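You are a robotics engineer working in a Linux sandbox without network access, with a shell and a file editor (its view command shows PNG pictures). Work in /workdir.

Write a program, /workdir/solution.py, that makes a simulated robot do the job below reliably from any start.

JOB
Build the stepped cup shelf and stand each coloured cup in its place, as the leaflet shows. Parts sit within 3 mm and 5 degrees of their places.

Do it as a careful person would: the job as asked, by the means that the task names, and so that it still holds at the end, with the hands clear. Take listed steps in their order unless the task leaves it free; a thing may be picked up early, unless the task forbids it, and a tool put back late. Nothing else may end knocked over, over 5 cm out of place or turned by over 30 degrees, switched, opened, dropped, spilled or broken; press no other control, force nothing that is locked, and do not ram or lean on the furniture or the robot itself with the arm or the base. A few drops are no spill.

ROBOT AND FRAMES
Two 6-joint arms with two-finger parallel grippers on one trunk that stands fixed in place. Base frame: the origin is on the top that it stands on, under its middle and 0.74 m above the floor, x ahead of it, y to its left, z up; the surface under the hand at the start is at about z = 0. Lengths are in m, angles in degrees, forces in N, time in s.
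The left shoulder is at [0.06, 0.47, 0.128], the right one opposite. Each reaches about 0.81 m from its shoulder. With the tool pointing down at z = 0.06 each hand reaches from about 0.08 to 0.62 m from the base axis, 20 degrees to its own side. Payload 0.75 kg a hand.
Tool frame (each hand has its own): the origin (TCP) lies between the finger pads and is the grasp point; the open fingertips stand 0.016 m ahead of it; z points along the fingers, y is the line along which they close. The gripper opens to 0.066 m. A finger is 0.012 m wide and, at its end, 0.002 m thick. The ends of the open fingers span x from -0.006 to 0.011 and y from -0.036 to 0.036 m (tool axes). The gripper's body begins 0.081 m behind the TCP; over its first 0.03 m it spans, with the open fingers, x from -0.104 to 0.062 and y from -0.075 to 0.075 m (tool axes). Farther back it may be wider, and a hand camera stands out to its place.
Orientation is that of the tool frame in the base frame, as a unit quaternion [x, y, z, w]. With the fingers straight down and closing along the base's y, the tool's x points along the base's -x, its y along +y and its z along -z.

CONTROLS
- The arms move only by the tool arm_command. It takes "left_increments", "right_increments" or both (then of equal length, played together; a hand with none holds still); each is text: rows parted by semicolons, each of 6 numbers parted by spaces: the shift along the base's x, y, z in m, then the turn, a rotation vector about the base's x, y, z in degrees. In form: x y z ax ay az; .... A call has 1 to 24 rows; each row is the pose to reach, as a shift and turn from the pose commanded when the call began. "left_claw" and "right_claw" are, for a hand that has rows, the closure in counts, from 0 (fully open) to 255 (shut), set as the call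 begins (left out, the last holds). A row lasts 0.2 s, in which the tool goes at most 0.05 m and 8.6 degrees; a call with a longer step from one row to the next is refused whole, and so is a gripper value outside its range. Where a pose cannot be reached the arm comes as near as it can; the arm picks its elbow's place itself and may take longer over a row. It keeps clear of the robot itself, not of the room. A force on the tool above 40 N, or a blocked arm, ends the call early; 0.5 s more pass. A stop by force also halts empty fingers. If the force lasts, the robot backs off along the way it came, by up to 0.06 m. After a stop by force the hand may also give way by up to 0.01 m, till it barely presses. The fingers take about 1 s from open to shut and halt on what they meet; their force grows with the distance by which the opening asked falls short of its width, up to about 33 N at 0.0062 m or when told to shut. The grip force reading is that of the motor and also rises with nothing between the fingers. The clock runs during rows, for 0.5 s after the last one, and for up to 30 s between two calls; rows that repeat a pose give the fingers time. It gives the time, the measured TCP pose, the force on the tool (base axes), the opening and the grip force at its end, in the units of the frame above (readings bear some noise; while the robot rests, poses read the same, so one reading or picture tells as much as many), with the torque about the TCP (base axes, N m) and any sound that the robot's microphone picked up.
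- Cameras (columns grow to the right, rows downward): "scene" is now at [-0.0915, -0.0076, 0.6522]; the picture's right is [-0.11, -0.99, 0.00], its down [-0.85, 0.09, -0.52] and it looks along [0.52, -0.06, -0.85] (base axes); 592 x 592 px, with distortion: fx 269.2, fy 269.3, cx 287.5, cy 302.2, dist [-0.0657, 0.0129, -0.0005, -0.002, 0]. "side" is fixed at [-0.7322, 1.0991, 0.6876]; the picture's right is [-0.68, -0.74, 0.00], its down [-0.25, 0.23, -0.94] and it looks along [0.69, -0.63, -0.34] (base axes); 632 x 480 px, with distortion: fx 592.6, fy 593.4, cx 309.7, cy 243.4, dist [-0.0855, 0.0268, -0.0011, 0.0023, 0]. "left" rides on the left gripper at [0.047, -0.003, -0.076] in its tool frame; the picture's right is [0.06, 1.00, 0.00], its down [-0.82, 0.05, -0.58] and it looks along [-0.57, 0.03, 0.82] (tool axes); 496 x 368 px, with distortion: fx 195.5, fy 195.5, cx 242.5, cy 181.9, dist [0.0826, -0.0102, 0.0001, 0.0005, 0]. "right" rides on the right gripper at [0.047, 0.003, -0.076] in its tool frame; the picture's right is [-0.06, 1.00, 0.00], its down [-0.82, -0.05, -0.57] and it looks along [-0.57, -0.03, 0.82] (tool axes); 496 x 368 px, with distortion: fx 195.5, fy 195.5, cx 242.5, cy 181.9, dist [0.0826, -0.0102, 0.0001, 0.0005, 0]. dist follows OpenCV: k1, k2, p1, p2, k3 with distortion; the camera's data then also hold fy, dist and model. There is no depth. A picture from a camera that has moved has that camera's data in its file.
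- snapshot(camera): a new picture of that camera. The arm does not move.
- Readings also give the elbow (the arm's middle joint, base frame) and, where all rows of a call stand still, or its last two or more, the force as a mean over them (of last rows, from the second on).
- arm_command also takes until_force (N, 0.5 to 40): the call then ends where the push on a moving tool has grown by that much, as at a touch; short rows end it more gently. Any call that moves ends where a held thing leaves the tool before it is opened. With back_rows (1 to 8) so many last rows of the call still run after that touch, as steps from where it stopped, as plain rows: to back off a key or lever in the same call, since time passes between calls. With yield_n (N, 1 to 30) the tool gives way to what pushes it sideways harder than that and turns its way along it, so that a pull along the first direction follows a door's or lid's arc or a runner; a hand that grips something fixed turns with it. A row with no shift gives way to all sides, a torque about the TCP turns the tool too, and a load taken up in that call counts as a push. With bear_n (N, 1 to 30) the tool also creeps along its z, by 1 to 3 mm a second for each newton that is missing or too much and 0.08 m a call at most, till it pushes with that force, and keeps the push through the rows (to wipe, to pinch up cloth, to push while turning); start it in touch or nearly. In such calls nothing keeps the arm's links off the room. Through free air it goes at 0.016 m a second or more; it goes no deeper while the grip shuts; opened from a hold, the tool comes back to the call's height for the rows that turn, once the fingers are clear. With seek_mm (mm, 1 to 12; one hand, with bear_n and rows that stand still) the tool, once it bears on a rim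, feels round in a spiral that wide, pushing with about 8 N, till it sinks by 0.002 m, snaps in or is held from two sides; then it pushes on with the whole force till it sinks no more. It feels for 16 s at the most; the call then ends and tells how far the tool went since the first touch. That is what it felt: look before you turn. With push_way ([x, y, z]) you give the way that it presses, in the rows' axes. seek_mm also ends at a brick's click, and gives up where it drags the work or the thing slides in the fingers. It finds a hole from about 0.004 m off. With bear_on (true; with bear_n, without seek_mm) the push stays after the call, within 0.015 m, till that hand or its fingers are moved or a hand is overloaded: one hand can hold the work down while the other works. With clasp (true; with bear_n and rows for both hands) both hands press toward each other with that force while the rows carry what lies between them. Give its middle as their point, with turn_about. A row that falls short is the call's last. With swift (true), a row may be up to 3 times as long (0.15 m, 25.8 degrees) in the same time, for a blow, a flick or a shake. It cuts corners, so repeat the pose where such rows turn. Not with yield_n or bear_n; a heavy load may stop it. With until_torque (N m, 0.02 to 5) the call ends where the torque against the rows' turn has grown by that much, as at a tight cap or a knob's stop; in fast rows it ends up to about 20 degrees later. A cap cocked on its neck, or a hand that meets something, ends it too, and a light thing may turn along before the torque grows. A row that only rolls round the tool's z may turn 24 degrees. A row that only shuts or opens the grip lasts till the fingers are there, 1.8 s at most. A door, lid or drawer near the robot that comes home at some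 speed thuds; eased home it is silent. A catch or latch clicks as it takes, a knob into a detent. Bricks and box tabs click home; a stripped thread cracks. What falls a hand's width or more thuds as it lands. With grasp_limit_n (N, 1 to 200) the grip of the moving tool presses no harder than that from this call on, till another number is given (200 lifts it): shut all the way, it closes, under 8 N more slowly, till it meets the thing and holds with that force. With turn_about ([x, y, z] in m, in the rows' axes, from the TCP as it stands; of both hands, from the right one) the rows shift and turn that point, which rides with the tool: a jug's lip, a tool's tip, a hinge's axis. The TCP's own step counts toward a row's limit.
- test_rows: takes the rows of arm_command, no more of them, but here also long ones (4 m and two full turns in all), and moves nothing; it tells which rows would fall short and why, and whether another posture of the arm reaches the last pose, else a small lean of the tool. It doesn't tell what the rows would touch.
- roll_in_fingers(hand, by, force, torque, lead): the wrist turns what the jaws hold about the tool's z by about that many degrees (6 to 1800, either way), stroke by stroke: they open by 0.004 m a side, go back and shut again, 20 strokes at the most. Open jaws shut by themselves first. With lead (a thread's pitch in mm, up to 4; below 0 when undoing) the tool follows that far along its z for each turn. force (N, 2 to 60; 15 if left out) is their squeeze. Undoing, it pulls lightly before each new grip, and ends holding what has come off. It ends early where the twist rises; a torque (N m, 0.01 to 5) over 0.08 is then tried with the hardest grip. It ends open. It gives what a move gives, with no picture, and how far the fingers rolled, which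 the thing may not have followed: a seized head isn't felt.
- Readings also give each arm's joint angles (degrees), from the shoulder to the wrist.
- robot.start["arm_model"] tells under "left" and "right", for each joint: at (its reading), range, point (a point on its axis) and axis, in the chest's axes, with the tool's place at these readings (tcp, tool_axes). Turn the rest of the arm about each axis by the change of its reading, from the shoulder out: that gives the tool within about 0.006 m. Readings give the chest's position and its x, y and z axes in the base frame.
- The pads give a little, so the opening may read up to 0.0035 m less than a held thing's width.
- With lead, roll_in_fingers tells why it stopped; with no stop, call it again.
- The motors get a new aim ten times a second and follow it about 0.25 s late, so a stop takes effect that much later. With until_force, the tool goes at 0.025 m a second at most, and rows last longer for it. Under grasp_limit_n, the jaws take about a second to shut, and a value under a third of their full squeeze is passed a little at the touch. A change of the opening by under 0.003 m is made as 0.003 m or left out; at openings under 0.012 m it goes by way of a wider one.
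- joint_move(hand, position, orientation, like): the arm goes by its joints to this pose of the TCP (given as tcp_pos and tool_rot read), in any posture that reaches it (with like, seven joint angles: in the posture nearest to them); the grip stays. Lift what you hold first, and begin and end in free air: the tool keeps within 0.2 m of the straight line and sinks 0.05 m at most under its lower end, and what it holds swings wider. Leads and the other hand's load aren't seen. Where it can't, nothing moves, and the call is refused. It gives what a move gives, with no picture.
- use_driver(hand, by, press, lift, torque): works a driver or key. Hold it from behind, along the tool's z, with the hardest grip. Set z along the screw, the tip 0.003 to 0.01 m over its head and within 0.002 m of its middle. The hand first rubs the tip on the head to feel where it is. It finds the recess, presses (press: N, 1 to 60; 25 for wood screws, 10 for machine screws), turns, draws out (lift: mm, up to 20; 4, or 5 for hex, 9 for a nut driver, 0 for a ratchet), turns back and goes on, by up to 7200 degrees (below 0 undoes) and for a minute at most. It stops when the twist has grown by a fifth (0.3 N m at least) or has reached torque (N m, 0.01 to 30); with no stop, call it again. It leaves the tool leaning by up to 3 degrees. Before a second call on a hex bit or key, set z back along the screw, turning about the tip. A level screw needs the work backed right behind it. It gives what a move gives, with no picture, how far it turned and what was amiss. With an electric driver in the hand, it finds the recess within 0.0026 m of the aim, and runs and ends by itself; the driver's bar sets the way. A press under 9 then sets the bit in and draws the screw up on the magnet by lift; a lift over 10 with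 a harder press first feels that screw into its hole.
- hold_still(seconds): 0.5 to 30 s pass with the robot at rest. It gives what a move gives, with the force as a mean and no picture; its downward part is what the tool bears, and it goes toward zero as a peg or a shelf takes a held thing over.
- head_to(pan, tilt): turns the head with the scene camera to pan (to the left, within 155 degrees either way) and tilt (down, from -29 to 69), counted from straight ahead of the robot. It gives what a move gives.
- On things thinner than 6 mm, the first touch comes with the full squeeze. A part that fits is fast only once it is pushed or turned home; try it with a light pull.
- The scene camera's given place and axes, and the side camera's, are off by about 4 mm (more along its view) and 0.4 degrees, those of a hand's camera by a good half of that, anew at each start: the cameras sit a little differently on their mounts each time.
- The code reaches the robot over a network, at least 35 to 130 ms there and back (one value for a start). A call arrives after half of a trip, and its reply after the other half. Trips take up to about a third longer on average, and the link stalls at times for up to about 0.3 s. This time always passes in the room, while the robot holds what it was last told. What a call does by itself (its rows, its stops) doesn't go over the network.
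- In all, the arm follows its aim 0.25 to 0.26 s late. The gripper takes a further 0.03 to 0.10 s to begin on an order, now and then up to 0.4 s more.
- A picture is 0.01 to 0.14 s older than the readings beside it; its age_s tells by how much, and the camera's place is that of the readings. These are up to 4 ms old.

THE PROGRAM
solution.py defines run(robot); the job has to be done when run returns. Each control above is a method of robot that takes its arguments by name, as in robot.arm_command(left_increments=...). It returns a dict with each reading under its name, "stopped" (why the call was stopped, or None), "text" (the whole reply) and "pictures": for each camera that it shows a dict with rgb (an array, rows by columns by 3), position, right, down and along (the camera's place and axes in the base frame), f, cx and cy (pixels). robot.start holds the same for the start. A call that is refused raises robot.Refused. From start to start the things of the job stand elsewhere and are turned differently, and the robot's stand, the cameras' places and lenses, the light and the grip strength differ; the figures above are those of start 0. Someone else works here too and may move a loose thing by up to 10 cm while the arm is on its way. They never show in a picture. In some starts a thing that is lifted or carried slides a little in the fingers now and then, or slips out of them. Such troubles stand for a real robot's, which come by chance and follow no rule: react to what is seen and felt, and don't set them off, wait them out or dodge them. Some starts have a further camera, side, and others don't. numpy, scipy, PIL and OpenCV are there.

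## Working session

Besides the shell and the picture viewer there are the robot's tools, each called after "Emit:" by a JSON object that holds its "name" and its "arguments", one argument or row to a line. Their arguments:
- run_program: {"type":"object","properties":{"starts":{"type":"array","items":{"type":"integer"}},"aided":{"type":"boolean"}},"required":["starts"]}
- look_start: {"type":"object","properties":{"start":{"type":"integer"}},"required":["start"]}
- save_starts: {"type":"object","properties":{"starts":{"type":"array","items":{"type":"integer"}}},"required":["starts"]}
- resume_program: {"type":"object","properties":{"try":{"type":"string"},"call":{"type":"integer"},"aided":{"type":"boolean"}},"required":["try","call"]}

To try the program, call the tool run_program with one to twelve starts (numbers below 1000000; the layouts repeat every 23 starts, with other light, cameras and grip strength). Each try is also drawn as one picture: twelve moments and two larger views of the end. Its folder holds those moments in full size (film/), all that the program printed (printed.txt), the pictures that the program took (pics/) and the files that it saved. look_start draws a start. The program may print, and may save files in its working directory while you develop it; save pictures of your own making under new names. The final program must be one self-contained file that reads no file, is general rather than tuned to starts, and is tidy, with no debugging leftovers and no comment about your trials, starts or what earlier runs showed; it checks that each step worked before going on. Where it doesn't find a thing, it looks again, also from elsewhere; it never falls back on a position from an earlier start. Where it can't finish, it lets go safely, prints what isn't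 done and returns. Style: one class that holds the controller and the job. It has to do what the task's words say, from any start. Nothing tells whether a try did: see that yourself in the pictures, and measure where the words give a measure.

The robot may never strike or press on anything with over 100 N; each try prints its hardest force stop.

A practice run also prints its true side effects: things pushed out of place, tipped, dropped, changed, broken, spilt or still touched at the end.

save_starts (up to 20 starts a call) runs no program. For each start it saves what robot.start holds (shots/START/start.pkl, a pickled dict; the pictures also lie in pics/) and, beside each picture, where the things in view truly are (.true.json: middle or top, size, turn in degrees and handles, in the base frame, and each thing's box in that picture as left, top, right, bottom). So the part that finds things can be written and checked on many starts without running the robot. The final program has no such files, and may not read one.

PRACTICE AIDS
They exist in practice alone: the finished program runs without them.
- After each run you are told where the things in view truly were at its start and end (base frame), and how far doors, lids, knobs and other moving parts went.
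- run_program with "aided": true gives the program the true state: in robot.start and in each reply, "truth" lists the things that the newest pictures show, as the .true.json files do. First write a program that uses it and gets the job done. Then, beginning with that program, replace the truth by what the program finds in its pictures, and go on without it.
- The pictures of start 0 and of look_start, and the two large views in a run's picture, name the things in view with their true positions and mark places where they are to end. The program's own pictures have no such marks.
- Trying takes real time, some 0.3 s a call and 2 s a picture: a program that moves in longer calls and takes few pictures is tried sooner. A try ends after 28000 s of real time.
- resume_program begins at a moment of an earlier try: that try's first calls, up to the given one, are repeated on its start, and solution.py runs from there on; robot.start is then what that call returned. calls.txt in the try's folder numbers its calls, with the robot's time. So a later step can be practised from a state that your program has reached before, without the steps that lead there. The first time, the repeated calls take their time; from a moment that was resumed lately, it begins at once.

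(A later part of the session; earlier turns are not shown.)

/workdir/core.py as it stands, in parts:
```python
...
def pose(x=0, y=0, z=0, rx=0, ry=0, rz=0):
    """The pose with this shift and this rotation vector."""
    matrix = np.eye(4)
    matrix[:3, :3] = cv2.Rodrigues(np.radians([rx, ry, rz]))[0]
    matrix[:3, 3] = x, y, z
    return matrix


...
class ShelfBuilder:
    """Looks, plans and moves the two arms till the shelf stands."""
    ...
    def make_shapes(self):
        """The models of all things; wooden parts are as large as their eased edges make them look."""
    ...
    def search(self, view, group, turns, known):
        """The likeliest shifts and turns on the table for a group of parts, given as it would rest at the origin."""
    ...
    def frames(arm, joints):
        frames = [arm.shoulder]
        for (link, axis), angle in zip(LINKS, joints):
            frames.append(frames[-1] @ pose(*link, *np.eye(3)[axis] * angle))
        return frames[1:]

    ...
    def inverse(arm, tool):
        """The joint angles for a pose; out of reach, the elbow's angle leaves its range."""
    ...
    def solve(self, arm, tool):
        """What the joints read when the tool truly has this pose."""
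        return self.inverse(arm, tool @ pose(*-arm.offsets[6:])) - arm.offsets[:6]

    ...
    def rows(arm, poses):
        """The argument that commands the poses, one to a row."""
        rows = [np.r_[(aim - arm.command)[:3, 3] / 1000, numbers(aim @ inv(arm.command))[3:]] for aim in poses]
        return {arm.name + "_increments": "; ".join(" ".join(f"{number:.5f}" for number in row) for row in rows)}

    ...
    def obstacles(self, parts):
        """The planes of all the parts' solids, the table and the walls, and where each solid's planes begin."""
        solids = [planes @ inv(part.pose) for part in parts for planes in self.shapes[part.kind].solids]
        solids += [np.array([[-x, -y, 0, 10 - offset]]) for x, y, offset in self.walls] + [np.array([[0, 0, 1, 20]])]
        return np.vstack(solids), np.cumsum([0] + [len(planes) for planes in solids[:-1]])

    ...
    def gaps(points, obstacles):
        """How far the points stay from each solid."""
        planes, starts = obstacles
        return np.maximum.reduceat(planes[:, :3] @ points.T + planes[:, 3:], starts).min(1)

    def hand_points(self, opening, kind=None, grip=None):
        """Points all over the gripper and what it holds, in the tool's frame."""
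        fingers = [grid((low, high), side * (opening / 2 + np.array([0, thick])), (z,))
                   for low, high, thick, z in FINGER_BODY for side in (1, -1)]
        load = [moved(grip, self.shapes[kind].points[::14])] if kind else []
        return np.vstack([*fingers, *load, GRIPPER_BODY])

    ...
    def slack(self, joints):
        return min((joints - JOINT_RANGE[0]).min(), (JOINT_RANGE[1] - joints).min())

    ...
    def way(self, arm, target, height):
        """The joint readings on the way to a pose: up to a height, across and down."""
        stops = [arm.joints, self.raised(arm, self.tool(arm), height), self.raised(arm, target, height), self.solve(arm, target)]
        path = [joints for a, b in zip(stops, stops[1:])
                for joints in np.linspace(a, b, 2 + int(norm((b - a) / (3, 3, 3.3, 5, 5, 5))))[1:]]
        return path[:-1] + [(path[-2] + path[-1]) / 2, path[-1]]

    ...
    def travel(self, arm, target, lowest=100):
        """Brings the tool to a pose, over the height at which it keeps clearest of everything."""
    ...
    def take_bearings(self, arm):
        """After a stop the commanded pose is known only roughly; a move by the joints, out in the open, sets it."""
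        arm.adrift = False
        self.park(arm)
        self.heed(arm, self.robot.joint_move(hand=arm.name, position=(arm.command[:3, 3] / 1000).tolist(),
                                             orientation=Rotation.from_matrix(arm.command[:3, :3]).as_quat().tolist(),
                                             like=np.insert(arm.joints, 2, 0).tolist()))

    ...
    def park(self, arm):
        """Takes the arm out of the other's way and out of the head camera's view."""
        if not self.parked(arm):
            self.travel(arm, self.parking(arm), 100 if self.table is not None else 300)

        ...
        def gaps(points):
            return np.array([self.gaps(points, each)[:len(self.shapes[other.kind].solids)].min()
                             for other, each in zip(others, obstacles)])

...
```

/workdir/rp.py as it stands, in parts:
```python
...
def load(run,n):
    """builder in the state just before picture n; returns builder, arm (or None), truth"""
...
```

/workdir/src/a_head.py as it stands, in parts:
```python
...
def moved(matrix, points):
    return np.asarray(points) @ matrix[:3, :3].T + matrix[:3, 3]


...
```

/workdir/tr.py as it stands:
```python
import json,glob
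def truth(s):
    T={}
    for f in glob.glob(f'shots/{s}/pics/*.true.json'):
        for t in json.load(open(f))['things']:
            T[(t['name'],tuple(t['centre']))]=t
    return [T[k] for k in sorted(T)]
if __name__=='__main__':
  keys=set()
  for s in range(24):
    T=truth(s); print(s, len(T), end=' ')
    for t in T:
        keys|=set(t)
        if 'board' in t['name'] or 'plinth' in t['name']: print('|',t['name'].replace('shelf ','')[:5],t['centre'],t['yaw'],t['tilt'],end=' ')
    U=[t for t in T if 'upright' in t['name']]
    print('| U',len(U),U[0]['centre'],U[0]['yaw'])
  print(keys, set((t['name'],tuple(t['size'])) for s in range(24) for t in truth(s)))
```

```bash
cd /workdir && cut -c1-420 runs/022_start1/printed.txt | head -9; python3 - <<'E'
import pickle
from dev import *
C={c[0]:c for c in pickle.load(open('runs/021_start1/calls.pkl','rb'))}
print({k:v for k,v in C[197][3].items() if k!='truth'})
E
grep -E "^\[(15[0-9]|19[0-9]) " runs/021_start1/log.txt | cut -c1-170 | tail -12
```

```text
-10 [  0.7 -21.8 157.3  14.3  44.7  83.6] right hand would fall short: row 23, 24 (row 23: the arm would meet the robot's body; short by 0.022 m and 0.0 degrees; no clear posture reaches the last pose from here; it does with the tool turned by [1.0, 15.0, 3.0] degrees about the base axes)
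-10 [ 26.6 -16.8 153.4 -11.6  49.0 -52.4] right hand would fall short: row 22, 23, 24 (row 22: the arm would meet the robot's body; short by 0.004 m and 0.0 degrees; no clear posture reaches the last pose from here; it does with the tool turned by [1.0, 15.0, -3.0] degrees about the base axes)
10 [ 25.2 -17.5 153.7 -11.7  49.1 126.2] right hand would fall short: row 23, 24 (row 23: the arm would meet the robot's body; short by 0.018 m and 0.0 degrees; no clear posture reaches the last pose from here; it does with the tool turned by [1.0, 15.0, -3.0] degrees about the base axes)
10 [  2.6 -21.9 157.2  14.2  44.6 -94.6] right hand would fall short: row 23, 24 (row 23: the arm would meet the robot's body; short by 0.022 m and 0.0 degrees; no clear posture reaches the last pose from here; it does with the tool turned by [-20.0, 22.0, 4.0] degrees about the base axes)
-10 [  0.7 -21.8 157.3  14.3  44.7  83.6] right hand would fall short: row 22, 23, 24 (row 22: the arm would meet the robot's body; short by 0.009 m and 0.0 degrees; no clear posture reaches the last pose from here; it does with the tool turned by [1.0, 15.0, 3.0] degrees about the base axes)
-10 [ 26.6 -16.8 153.4 -11.6  49.0 -52.4] right hand would fall short: row 23, 24 (row 23: the arm would meet the robot's body; short by 0.006 m and 0.0 degrees; no clear posture reaches the last pose from here; it does with the tool turned by [1.0, 15.0, -3.0] degrees about the base axes)
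10 [ 25.2 -17.5 153.7 -11.7  49.1 126.2] right hand would fall short: row 22, 23, 24 (row 22: the arm would meet the robot's body; short by 0.006 m and 0.0 degrees; no clear posture reaches the last pose from here; it does with the tool turned by [1.0, 15.0, -3.0] degrees about the base axes)
10 [  2.6 -21.9 157.2  14.2  44.6 -94.6] right hand would fall short: row 20, 21, 22, 23, 24 (row 20: joint 6 at its end (1 is at the shoulder); short by 0.008 m and 97.0 degrees; no clear posture reaches the last pose from here; it does with the tool turned by [-20.0, 22.0, 4.0] degrees about the ba
{'stopped': None, 'text': 'right hand would fall short: row 20, 21, 22, 23, 24 (row 20: joint 6 at its end (1 is at the shoulder); short by 0.008 m and 97.0 degrees; no clear posture reaches the last pose from here; it does with the tool turned by [-20.0, 22.0, 4.0] degrees about the base axes)', 'right hand would fall short': 'row 20, 21, 22, 23, 24 (row 20: joint 6 at its end (1 is at the shoulder); short by 0.008 
{'stopped': None, 'right hand would fall short': "row 23, 24 (row 23: the arm would meet the robot's body; short by 0.029 m and 1.0 degrees; no clear posture reaches the last pose from here)"}
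[151 260]   claw (66,) w65.9 f 0.0
[151 260] ===== make_room cpu 20
[152 260] TEXT test_rows right hand would fall short: row 22, 23, 24 (row 22: the arm would meet the robot's body; short by 0.025 m and 1.0 degrees; no clear posture reac
[154 260] TEXT test_rows right hand would fall short: row 22, 23, 24 (row 22: the arm would meet the robot's body; short by 0.011 m and 0.0 degrees; no clear posture reac
[156 260] TEXT test_rows right hand would fall short: row 22, 23, 24 (row 22: the arm would meet the robot's body; short by 0.012 m and 0.0 degrees; no clear posture reac
[158 260] TEXT test_rows right hand would fall short: row 22, 23, 24 (row 22: the arm would meet the robot's body; short by 0.008 m and 0.0 degrees; no clear posture reac
[191 260] TEXT test_rows right hand would fall short: row 22, 23, 24 (row 22: the arm would meet the robot's body; short by 0.008 m and 0.0 degrees; no clear posture reac
[193 260] TEXT test_rows right hand would fall short: row 23, 24 (row 23: the arm would meet the robot's body; short by 0.025 m and 0.0 degrees; no clear posture reaches 
[195 260] TEXT test_rows right hand would fall short: row 22, 23, 24 (row 22: the arm would meet the robot's body; short by 0.006 m and 0.0 degrees; no clear posture reac
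[197 260] TEXT test_rows right hand would fall short: row 23, 24 (row 23: the arm would meet the robot's body; short by 0.029 m and 1.0 degrees; no clear posture reaches 
[198 260] TEXT test_rows right hand would fall short: row 23, 24 (row 23: the arm would meet the robot's body; short by 0.019 m and 1.0 degrees; no clear posture reaches 
[198 260] PICK medium right lean -10 cost 0.21 [ 217.  -429.4    5.3]
```

```bash
cd /workdir && cat core.py > solution.py && cat >> solution.py <<'E'


def run(robot):
    import pickle
    b = ShelfBuilder(robot)
    rng = np.random.default_rng(0)
    out = []
    for arm in b.arms[::-1]:
        b.park(arm)
        arm.adrift = True
        b.take_bearings(arm)
        for i in range(330 if arm.name == "right" else 120):
            turn, lean, z = rng.uniform(-165, 165), rng.choice([0, 0, 10, 10, 20, 30, 40, -10, -20, -30]), rng.choice([3, 10, 15, 45, 65, 110])
            az = rng.uniform(-10, 95) * (1 if arm.name == "right" else -1)
            def tool(r):
                return pose(*arm.shoulder[:2, 3], rz=az) @ pose(r, 0, z, rz=turn) @ pose(ry=180 - lean)
            if abs(turn + az) > 170:
                continue
            radii = np.linspace(330, 110, 23)
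            poses = [pose(z=100) @ tool(330)] + [tool(r) for r in radii]
            r = robot.test_rows(**b.rows(arm, poses))
            out.append((arm.name, turn, lean, z, az, radii, poses, r["text"]))
    pickle.dump(out, open("reach.pkl", "wb"))
E
```

```text
(no output)
```

Emit:
{"name": "run_program", "arguments": {
  "starts": [1],
  "aided": true
}}

```text
start 1: the program ran to its end; ended at 44 s after 403 calls; force stops 0; side effects: none; picture: runs/023_start1/film.png
truly, at the start (base frame, m): shelf plinth middle [0.32, -0.027, 0.012], turned -92.0 degrees; shelf upright middle [0.395, 0.34, 0.044], turned -87.0 degrees; shelf upright middle [0.397, 0.29, 0.044], turned -87.0 degrees; shelf upright middle [0.4, 0.24, 0.044], turned -87.0 degrees; glazed cup middle [0.604, 0.291, 0.015], turned 127.0 degrees; glazed cup middle [0.171, 0.091, 0.015], turned -159.0 degrees; long shelf board middle [0.158, -0.131, 0.006], turned -95.0 degrees; shelf upright middle [0.403, 0.19, 0.044], turned -87.0 degrees; shelf upright middle [0.482, 0.345, 0.044], turned -87.0 degrees; shelf upright middle [0.485, 0.295, 0.044], turned -87.0 degrees; glazed cup middle [0.268, 0.414, 0.015], turned 25.0 degrees; glazed cup middle [0.451, 0.027, 0.015], turned 59.0 degrees; medium shelf board middle [0.219, -0.43, 0.006], turned -93.0 degrees; shelf upright middle [0.488, 0.245, 0.044], turned -87.0 degrees; shelf upright middle [0.491, 0.195, 0.044], turned -87.0 degrees; glazed cup middle [0.22, 0.233, 0.015], turned 131.0 degrees
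truly, at the end (base frame, m): shelf plinth middle [0.32, -0.027, 0.012], turned -92.0 degrees; shelf upright middle [0.395, 0.34, 0.044], turned -87.0 degrees; shelf upright middle [0.397, 0.29, 0.044], turned -87.0 degrees; shelf upright middle [0.4, 0.24, 0.044], turned -87.0 degrees; glazed cup middle [0.604, 0.291, 0.015], turned 127.0 degrees; glazed cup middle [0.171, 0.091, 0.015], turned -159.0 degrees; long shelf board middle [0.158, -0.131, 0.006], turned -95.0 degrees; shelf upright middle [0.403, 0.19, 0.044], turned -87.0 degrees; shelf upright middle [0.482, 0.345, 0.044], turned -87.0 degrees; shelf upright middle [0.485, 0.295, 0.044], turned -87.0 degrees; glazed cup middle [0.268, 0.414, 0.015], turned 25.0 degrees; glazed cup middle [0.451, 0.027, 0.015], turned 59.0 degrees; medium shelf board middle [0.219, -0.43, 0.006], turned -93.0 degrees; shelf upright middle [0.488, 0.245, 0.044], turned -87.0 degrees; shelf upright middle [0.491, 0.195, 0.044], turned -87.0 degrees; glazed cup middle [0.22, 0.233, 0.015], turned 131.0 degrees
```

```bash
cd /workdir && cat > t52.py <<'E'
import pickle,re,collections
from dev import *
O=pickle.load(open('runs/023_start1/reach.pkl','rb'))
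B=ShelfBuilder.__new__(ShelfBuilder); D=[]
c=collections.Counter()
for name,turn,lean,z,az,radii,poses,text in O:
    m=re.search(r'\(row (\d+): (.*?); short by ([\d.]+) m and ([\d.]+)',text)
    if not m: c['ok']+=1; continue
    row=int(m[1]); c[m[2]]+=1
    arm=Record(shoulder=pose(60,470 if name=='left' else -470,128))
    r=radii[max(row-2,0)]+float(m[3])*1000
    T=pose(*arm.shoulder[:2,3],rz=az)@pose(r,0,z,rz=turn)@pose(ry=180-lean)
    D.append(Record(why=m[2],row=row,turn=turn,lean=lean,z=z,az=az,r=r,T=T,arm=arm,q=B.inverse(arm,T),ang=float(m[4]),name=name))
if __name__=='__main__':
    print(c)
    for why in c:
        X=[d for d in D if d.why==why and 'body' not in why]
        if X: print(why,np.array([d.q for d in X]).round()[:6],[d.row for d in X][:6])
    for lean in (0,10,30):
      for z in ((3,10,15),(45,65),(110,)):
        print('lean',lean,'z',z,' '.join('%.0f:%.0f'%(d.turn,d.r) for d in sorted(D,key=lambda d:d.turn) if d.lean==lean and d.z in z and 'body' in d.why))
E
python3 t52.py
```

```text
Counter({"the arm would meet the robot's body": 343, 'ok': 53, "the arm can't take that pose from this posture": 1})
the arm can't take that pose from this posture [[ 40. -79. 165. -30.  66.  52.]] [22]
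lean 0 z (3, 10, 15) -162:164 -162:161 -160:167 -148:166 -141:166 -139:167 -137:175 -134:177 -126:172 -120:172 -86:192 -53:179 -39:164 4:160 13:176 19:139 21:160 21:171 22:171 30:166 32:156 41:161 47:179 50:176 85:194 94:192 97:176 111:182
lean 0 z (45, 65) -160:140 -151:155 -141:150 -134:170 -124:155 -118:157 -110:164 -108:161 -100:166 -87:166 -84:168 -82:162 -71:165 -69:166 -57:169 -37:143 -35:152 -16:136 -8:134 -3:124 2:128 15:136 23:150 34:160 56:163 74:169 76:170 93:158 95:174 102:178 116:167 126:174 164:141
lean 0 z (110,) 
lean 10 z (3, 10, 15) -161:144 -149:156 -111:170 -105:184 -80:189 -80:195 -64:184 -59:185 -51:175 -49:189 -10:177 -6:191 -1:186 8:186 17:191 22:184 33:175 36:179 40:175 42:176 42:184 57:179 58:191 65:191 75:196 75:196 94:181 105:181 106:175 110:174 113:178 122:176 122:171 128:170 130:171 132:159 152:151
lean 10 z (45, 65) -165:136 -163:122 -156:145 -137:147 -123:163 -120:156 -115:162 -109:174 -105:163 -105:165 -103:161 -83:156 -74:170 -72:169 -64:180 -57:179 -52:174 -43:179 -41:178 -28:151 -25:165 -20:145 -7:140 11:138 24:144 27:150 31:174 31:154 57:162 64:174 67:168 68:157 69:156 80:169 87:174 91:164 106:176 110:162 126:169 128:165 142:151 144:152
lean 10 z (110,) 
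lean 30 z (3, 10, 15) -141:137 -138:139 -115:166 -95:184 -77:191 -54:214 -42:211 -8:214 7:212 15:198 31:200 45:205 50:204 99:178 109:169 154:130
lean 30 z (45, 65) -140:147 -130:153 -89:157 -88:161 19:157 52:189 57:191 125:160 134:151 136:144
lean 30 z (110,) 
```

```bash
cd /workdir && cat > t53.py <<'E'
from t52 import *
from scipy.optimize import least_squares,minimize
np.set_printoptions(precision=1,suppress=True,linewidth=200)
B.shapes=B.make_shapes()
X=[d for d in D if 'body' in d.why]
P=B.hand_points(66)
for d in X:
    d.P=moved(d.T,P)-(*d.arm.shoulder[:2,3],0)
    foot=Record(kind='foot',pose=pose(*d.arm.shoulder[:2,3])); B.walls=np.zeros((0,3))
    d.g=B.gaps(moved(d.T,P),B.obstacles([foot]))[:3]
G=np.array([d.g for d in X]); print('gaps now',np.percentile(G.min(1),[0,5,25,50,75,95,100]))
# by azimuth
for a in range(-100,100,20):
    g=[d.g.min() for d in X if a<=d.az<a+20]
    if g: print(a,len(g),np.percentile(g,[5,50,95]))
def gap(p,Q):
    r=np.hypot(Q[...,0]-p[4],Q[...,1]); z=Q[...,2]
    return np.minimum(np.maximum(r-p[0],z-p[1]),np.maximum(r-p[2],z-p[3])).min(-1)
Q=np.array([d.P for d in X])
for p0 in ([110,100,80,160,0],[120,80,90,140,0],[100,120,70,170,0]):
    s=least_squares(gap,p0,args=(Q,),loss='soft_l1',f_scale=5); print(s.x,np.percentile(s.fun,[0,5,25,50,75,95,100]))
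E
python3 t53.py
```

```text
gaps now [-18.2  -2.6   8.2  16.5  23.1  28.9 199.7]
-100 8 [10.1 15.3 22.3]
-80 14 [ 0.7 18.1 22.2]
-60 17 [-0.8 19.  30.5]
-40 23 [ 3.3 19.4 29.6]
-20 43 [-2.7 17.8 29.4]
0 67 [ 0.3 16.5 29.4]
20 49 [-3.8 18.  29. ]
40 41 [-4.6 17.2 28.9]
60 53 [-0.9 13.4 24. ]
80 28 [-4.8  9.8 24.9]
[105.8  80.5  43.7 140.8   6. ] [-26.3 -15.2  -5.2   0.3   4.5   8.4 200.6]
[110.8  63.   64.8 118.1   5.8] [-27.2 -13.9  -4.1   0.3   3.9   9.4 195.5]
[105.5  80.6  42.4 146.    6.5] [-26.4 -15.   -5.1   0.4   4.4   8.3 201. ]
```

```bash
cd /workdir && cat core.py > solution.py && cat >> solution.py <<'E'


def run(robot):
    import pickle, re, time
    b = ShelfBuilder(robot)
    rng = np.random.default_rng(0)
    out = []
    arm = b.arms[1]
    b.park(arm)
    cases = []
    while len(cases) < 70:
        turn, lean, z, az, r = rng.uniform(-180, 180), rng.choice([0, 0, 10, 20, 30, -10]), rng.choice([3, 10, 15]), rng.uniform(-10, 95), rng.uniform(155, 205)
        tool = pose(*arm.shoulder[:2, 3], rz=az) @ pose(r, 0, z, rz=turn) @ pose(ry=180 - lean)
        if b.slack(b.solve(arm, tool)) > 0:
            cases.append(tool)
    for where in range(3):
        if where == 0:
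            res = []
            for tool in cases:
                path = np.array(b.way(arm, tool, 200))
                poses = [b.frames(arm, joints)[-1] for joints in path[np.linspace(0, len(path) - 1, 24).astype(int)]]
                res.append(robot.test_rows(**b.rows(arm, poses))["text"])
            out.append(res)
        if where == 1:
            b.travel(arm, pose(220, -20, 230, rz=-60) @ pose(ry=180))
        if where == 2:
            b.travel(arm, pose(250, -430, 90, rz=160) @ pose(ry=180))
        t0 = time.time()
        out.append([robot.test_rows(**b.rows(arm, [tool]))["text"] for tool in cases])
        print(arm.joints.round(), time.time() - t0)
    pickle.dump(out, open("reach.pkl", "wb"))
E
```

```text
(no output)
```

Emit:
{"name": "run_program", "arguments": {
  "starts": [1],
  "aided": true
}}

```text
start 1: the program ran to its end; ended at 63 s after 291 calls; force stops 0; side effects: none; picture: runs/024_start1/film.png
truly, at the start (base frame, m): shelf plinth middle [0.32, -0.027, 0.012], turned -92.0 degrees; shelf upright middle [0.395, 0.34, 0.044], turned -87.0 degrees; shelf upright middle [0.397, 0.29, 0.044], turned -87.0 degrees; shelf upright middle [0.4, 0.24, 0.044], turned -87.0 degrees; glazed cup middle [0.604, 0.291, 0.015], turned 127.0 degrees; glazed cup middle [0.171, 0.091, 0.015], turned -159.0 degrees; long shelf board middle [0.158, -0.131, 0.006], turned -95.0 degrees; shelf upright middle [0.403, 0.19, 0.044], turned -87.0 degrees; shelf upright middle [0.482, 0.345, 0.044], turned -87.0 degrees; shelf upright middle [0.485, 0.295, 0.044], turned -87.0 degrees; glazed cup middle [0.268, 0.414, 0.015], turned 25.0 degrees; glazed cup middle [0.451, 0.027, 0.015], turned 59.0 degrees; medium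 shelf board middle [0.219, -0.43, 0.006], turned -93.0 degrees; shelf upright middle [0.488, 0.245, 0.044], turned -87.0 degrees; shelf upright middle [0.491, 0.195, 0.044], turned -87.0 degrees; glazed cup middle [0.22, 0.233, 0.015], turned 131.0 degrees
truly, at the end (base frame, m): shelf plinth middle [0.32, -0.027, 0.012], turned -92.0 degrees; shelf upright middle [0.395, 0.34, 0.044], turned -87.0 degrees; shelf upright middle [0.397, 0.29, 0.044], turned -87.0 degrees; shelf upright middle [0.4, 0.24, 0.044], turned -87.0 degrees; glazed cup middle [0.604, 0.291, 0.015], turned 127.0 degrees; glazed cup middle [0.171, 0.091, 0.015], turned -159.0 degrees; long shelf board middle [0.158, -0.131, 0.006], turned -95.0 degrees; shelf upright middle [0.403, 0.19, 0.044], turned -87.0 degrees; shelf upright middle [0.482, 0.345, 0.044], turned -87.0 degrees; shelf upright middle [0.485, 0.295, 0.044], turned -87.0 degrees; glazed cup middle [0.268, 0.414, 0.015], turned 25.0 degrees; glazed cup middle [0.451, 0.027, 0.015], turned 59.0 degrees; medium shelf board middle [0.219, -0.43, 0.006], turned -93.0 degrees; shelf upright middle [0.488, 0.245, 0.044], turned -87.0 degrees; shelf upright middle [0.491, 0.195, 0.044], turned -87.0 degrees; glazed cup middle [0.22, 0.233, 0.015], turned 131.0 degrees
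[ -2. -25. 101.   0. 104.  -2.] 7.450000524520874
[ 70.  25.  54.   0. 100. 130.] 7.485059022903442
[  12.  -25.  143.   -0.   62. -148.] 9.285350799560547
```

```bash
cd /workdir && python3 - <<'E'
import pickle,re,collections
O=pickle.load(open('runs/024_start1/reach.pkl','rb'))
for res in O: print(''.join('N' if 'no clear' in t else 'p' if 'short' in t else '.' for t in res))
c=collections.Counter(re.sub(r'-?[\d.]+','#',t)[:230] for res in O[1:] for t in res)
for k,v in c.most_common(): print(v,k)
E
```

```text
N.p..N.....N.....N.......N.N.Np............N.N.pN.N....pNN..pN......N.
N.p..Np.N.pN....NN......pNpN.Np........N...NpN.pN.N.p..pNN..pN......N.
Nppp.Np....N.....Np.....pN.N.Np......p.Np..N.N.pNpN..p.pNN..pNp...p.N.
N.p.pNppNppN.pppNN..pppppNpNpNppppp...pN..pNpNppN.Npp.ppNNpppN.p.p..N.
96 every row is in reach
40 right hand would fall short: row # (row #: joint # at its end (# is at the shoulder); short by # m and # degrees; another posture of the arm reaches the last pose)
35 right hand would fall short: row # (row #: the arm would meet the robot's body; short by # m and # degrees; no clear posture reaches the last pose from here; it does with the tool turned by [#, #, #] degrees about the base axes)
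22 right hand would fall short: row # (row #: the arm would meet the robot's body; short by # m and # degrees; another posture of the arm reaches the last pose)
12 right hand would fall short: row # (row #: joint # at its end (# is at the shoulder); short by # m and # degrees; no clear posture reaches the last pose from here; it does with the tool turned by [#, #, #] degrees about the base a
5 right hand would fall short: row # (row #: the arm would meet the robot's body; short by # m and # degrees; no clear posture reaches the last pose from here)
```

```bash
cd /workdir; ls; wc -l src/*; cat mk.py; cat dev.py; cat ed.py
```

```text
base.py
base2.py
cal7.pkl
core.py
crop.py
dev.py
e1.py
ed.py
fing.py
fit.py
geo.py
kin.py
leaf.py
leaf2.py
lg.sh
mk.py
mm.py
mont.py
mot.py
old_experiment.py
pics
rect1.py
rp.py
runs
shots
solution.py
src
src_014
src_015
src_017
src_019
start0
t1.py
t10.py
t11.py
t12.py
t13.py
t14.py
t15.py
t16.py
t17.py
t18.py
t19.py
t2.py
t20.py
t21.py
t22.py
t23.py
t24.py
t25.py
t26.py
t27.py
t28.py
t29.py
t3.py
t30.py
t31.py
t32.py
t33.py
t34.py
t35.py
t36.py
t37.py
t38.py
t39.py
t4.py
t40.py
t41.py
t42.py
t43.py
t44.py
t45.py
t46.py
t47.py
t48.py
t49.py
t5.py
t50.py
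t51.py
t52.py
t53.py
t6.py
t7.py
t8.py
t9.py
tr.py
v
  136 src/a_head.py
   16 src/b_init.py
  225 src/c_vision.py
  179 src/d_survey.py
  306 src/e_arm.py
  127 src/f_plan.py
  338 src/g_job.py
  189 src/z_dbg.py
 1516 total
import sys,glob,base64,zlib,re
import dev
src=open('core.py').read()
if sys.argv[1:2]==['final']:
    src+=open('src/z_run.py').read()
else:
    res='None'
    if len(sys.argv)>2:
        d=glob.glob(f'runs/{sys.argv[1]}*')[0]; n=int(sys.argv[2])
        res=repr((n,base64.b64encode(zlib.compress(open(f'{d}/s{n:04d}.pkl','rb').read())).decode()))
    src+=open('src/z_dbg.py').read()+f'\nRESUME = {res}\n'
open('solution.py','w').write(src)
import glob,pickle,sys,time,os
src=''.join(open(f).read() for f in sorted(glob.glob('/workdir/src/[a-y]_*.py')))
if open('/workdir/core.py').read()!=src: open(f'/workdir/core{os.getpid()}','w').write(src); os.replace(f'/workdir/core{os.getpid()}','/workdir/core.py')
from core import *
np.set_printoptions(precision=2,suppress=True,linewidth=200)
from tr import truth
def survey(s):
    run=glob.glob(f'runs/01[12]_start{s}')[0]; st,log=pickle.load(open(run+'/log.pkl','rb'))
    return st,[r for n,k,r,c in log if n=='snapshot']
def read(r,h):
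    T=pose(*np.array(r[h+'_tcp_pos'])*1000); T[:3,:3]=Rotation.from_quat(r[h+'_tool_rot']).as_matrix(); return T
def draw(v,f,s=2,gamma=0.7):
    im=cv2.resize((255*(v.image/255.)**gamma).astype(np.uint8),None,fx=s,fy=s,interpolation=cv2.INTER_CUBIC)
    for e in ([] if f is None else [x.edge for x in f] if isinstance(f,list) else [f.edge]):
      for p,g in zip(e.pixels,e.votes/e.weight):
        cv2.circle(im,tuple(((p+0.5)*s*4-2).round().astype(int)),4,(0,255,0) if g>0.25 else (0,120,255),-1,cv2.LINE_AA,2)
    return im[:,:,::-1].copy()
def sheet(I,cols,f):
    I=I+[0*I[0]]*(-len(I)%cols); cv2.imwrite(f,np.vstack([np.hstack(I[i:i+cols]) for i in range(0,len(I),cols)]))
def sub(f,a,b,c=1):
    s=open('/workdir/src/'+f).read(); assert a in s,(f,a); open('/workdir/src/'+f,'w').write(s.replace(a,b) if c==0 else s.replace(a,b,c))
def swap(f,start,end,new):
    s=open('/workdir/src/'+f).read(); i=s.index(start); j=len(s) if end is None else s.index(end,i+1); open('/workdir/src/'+f,'w').write(s[:i]+new+s[j:])
```

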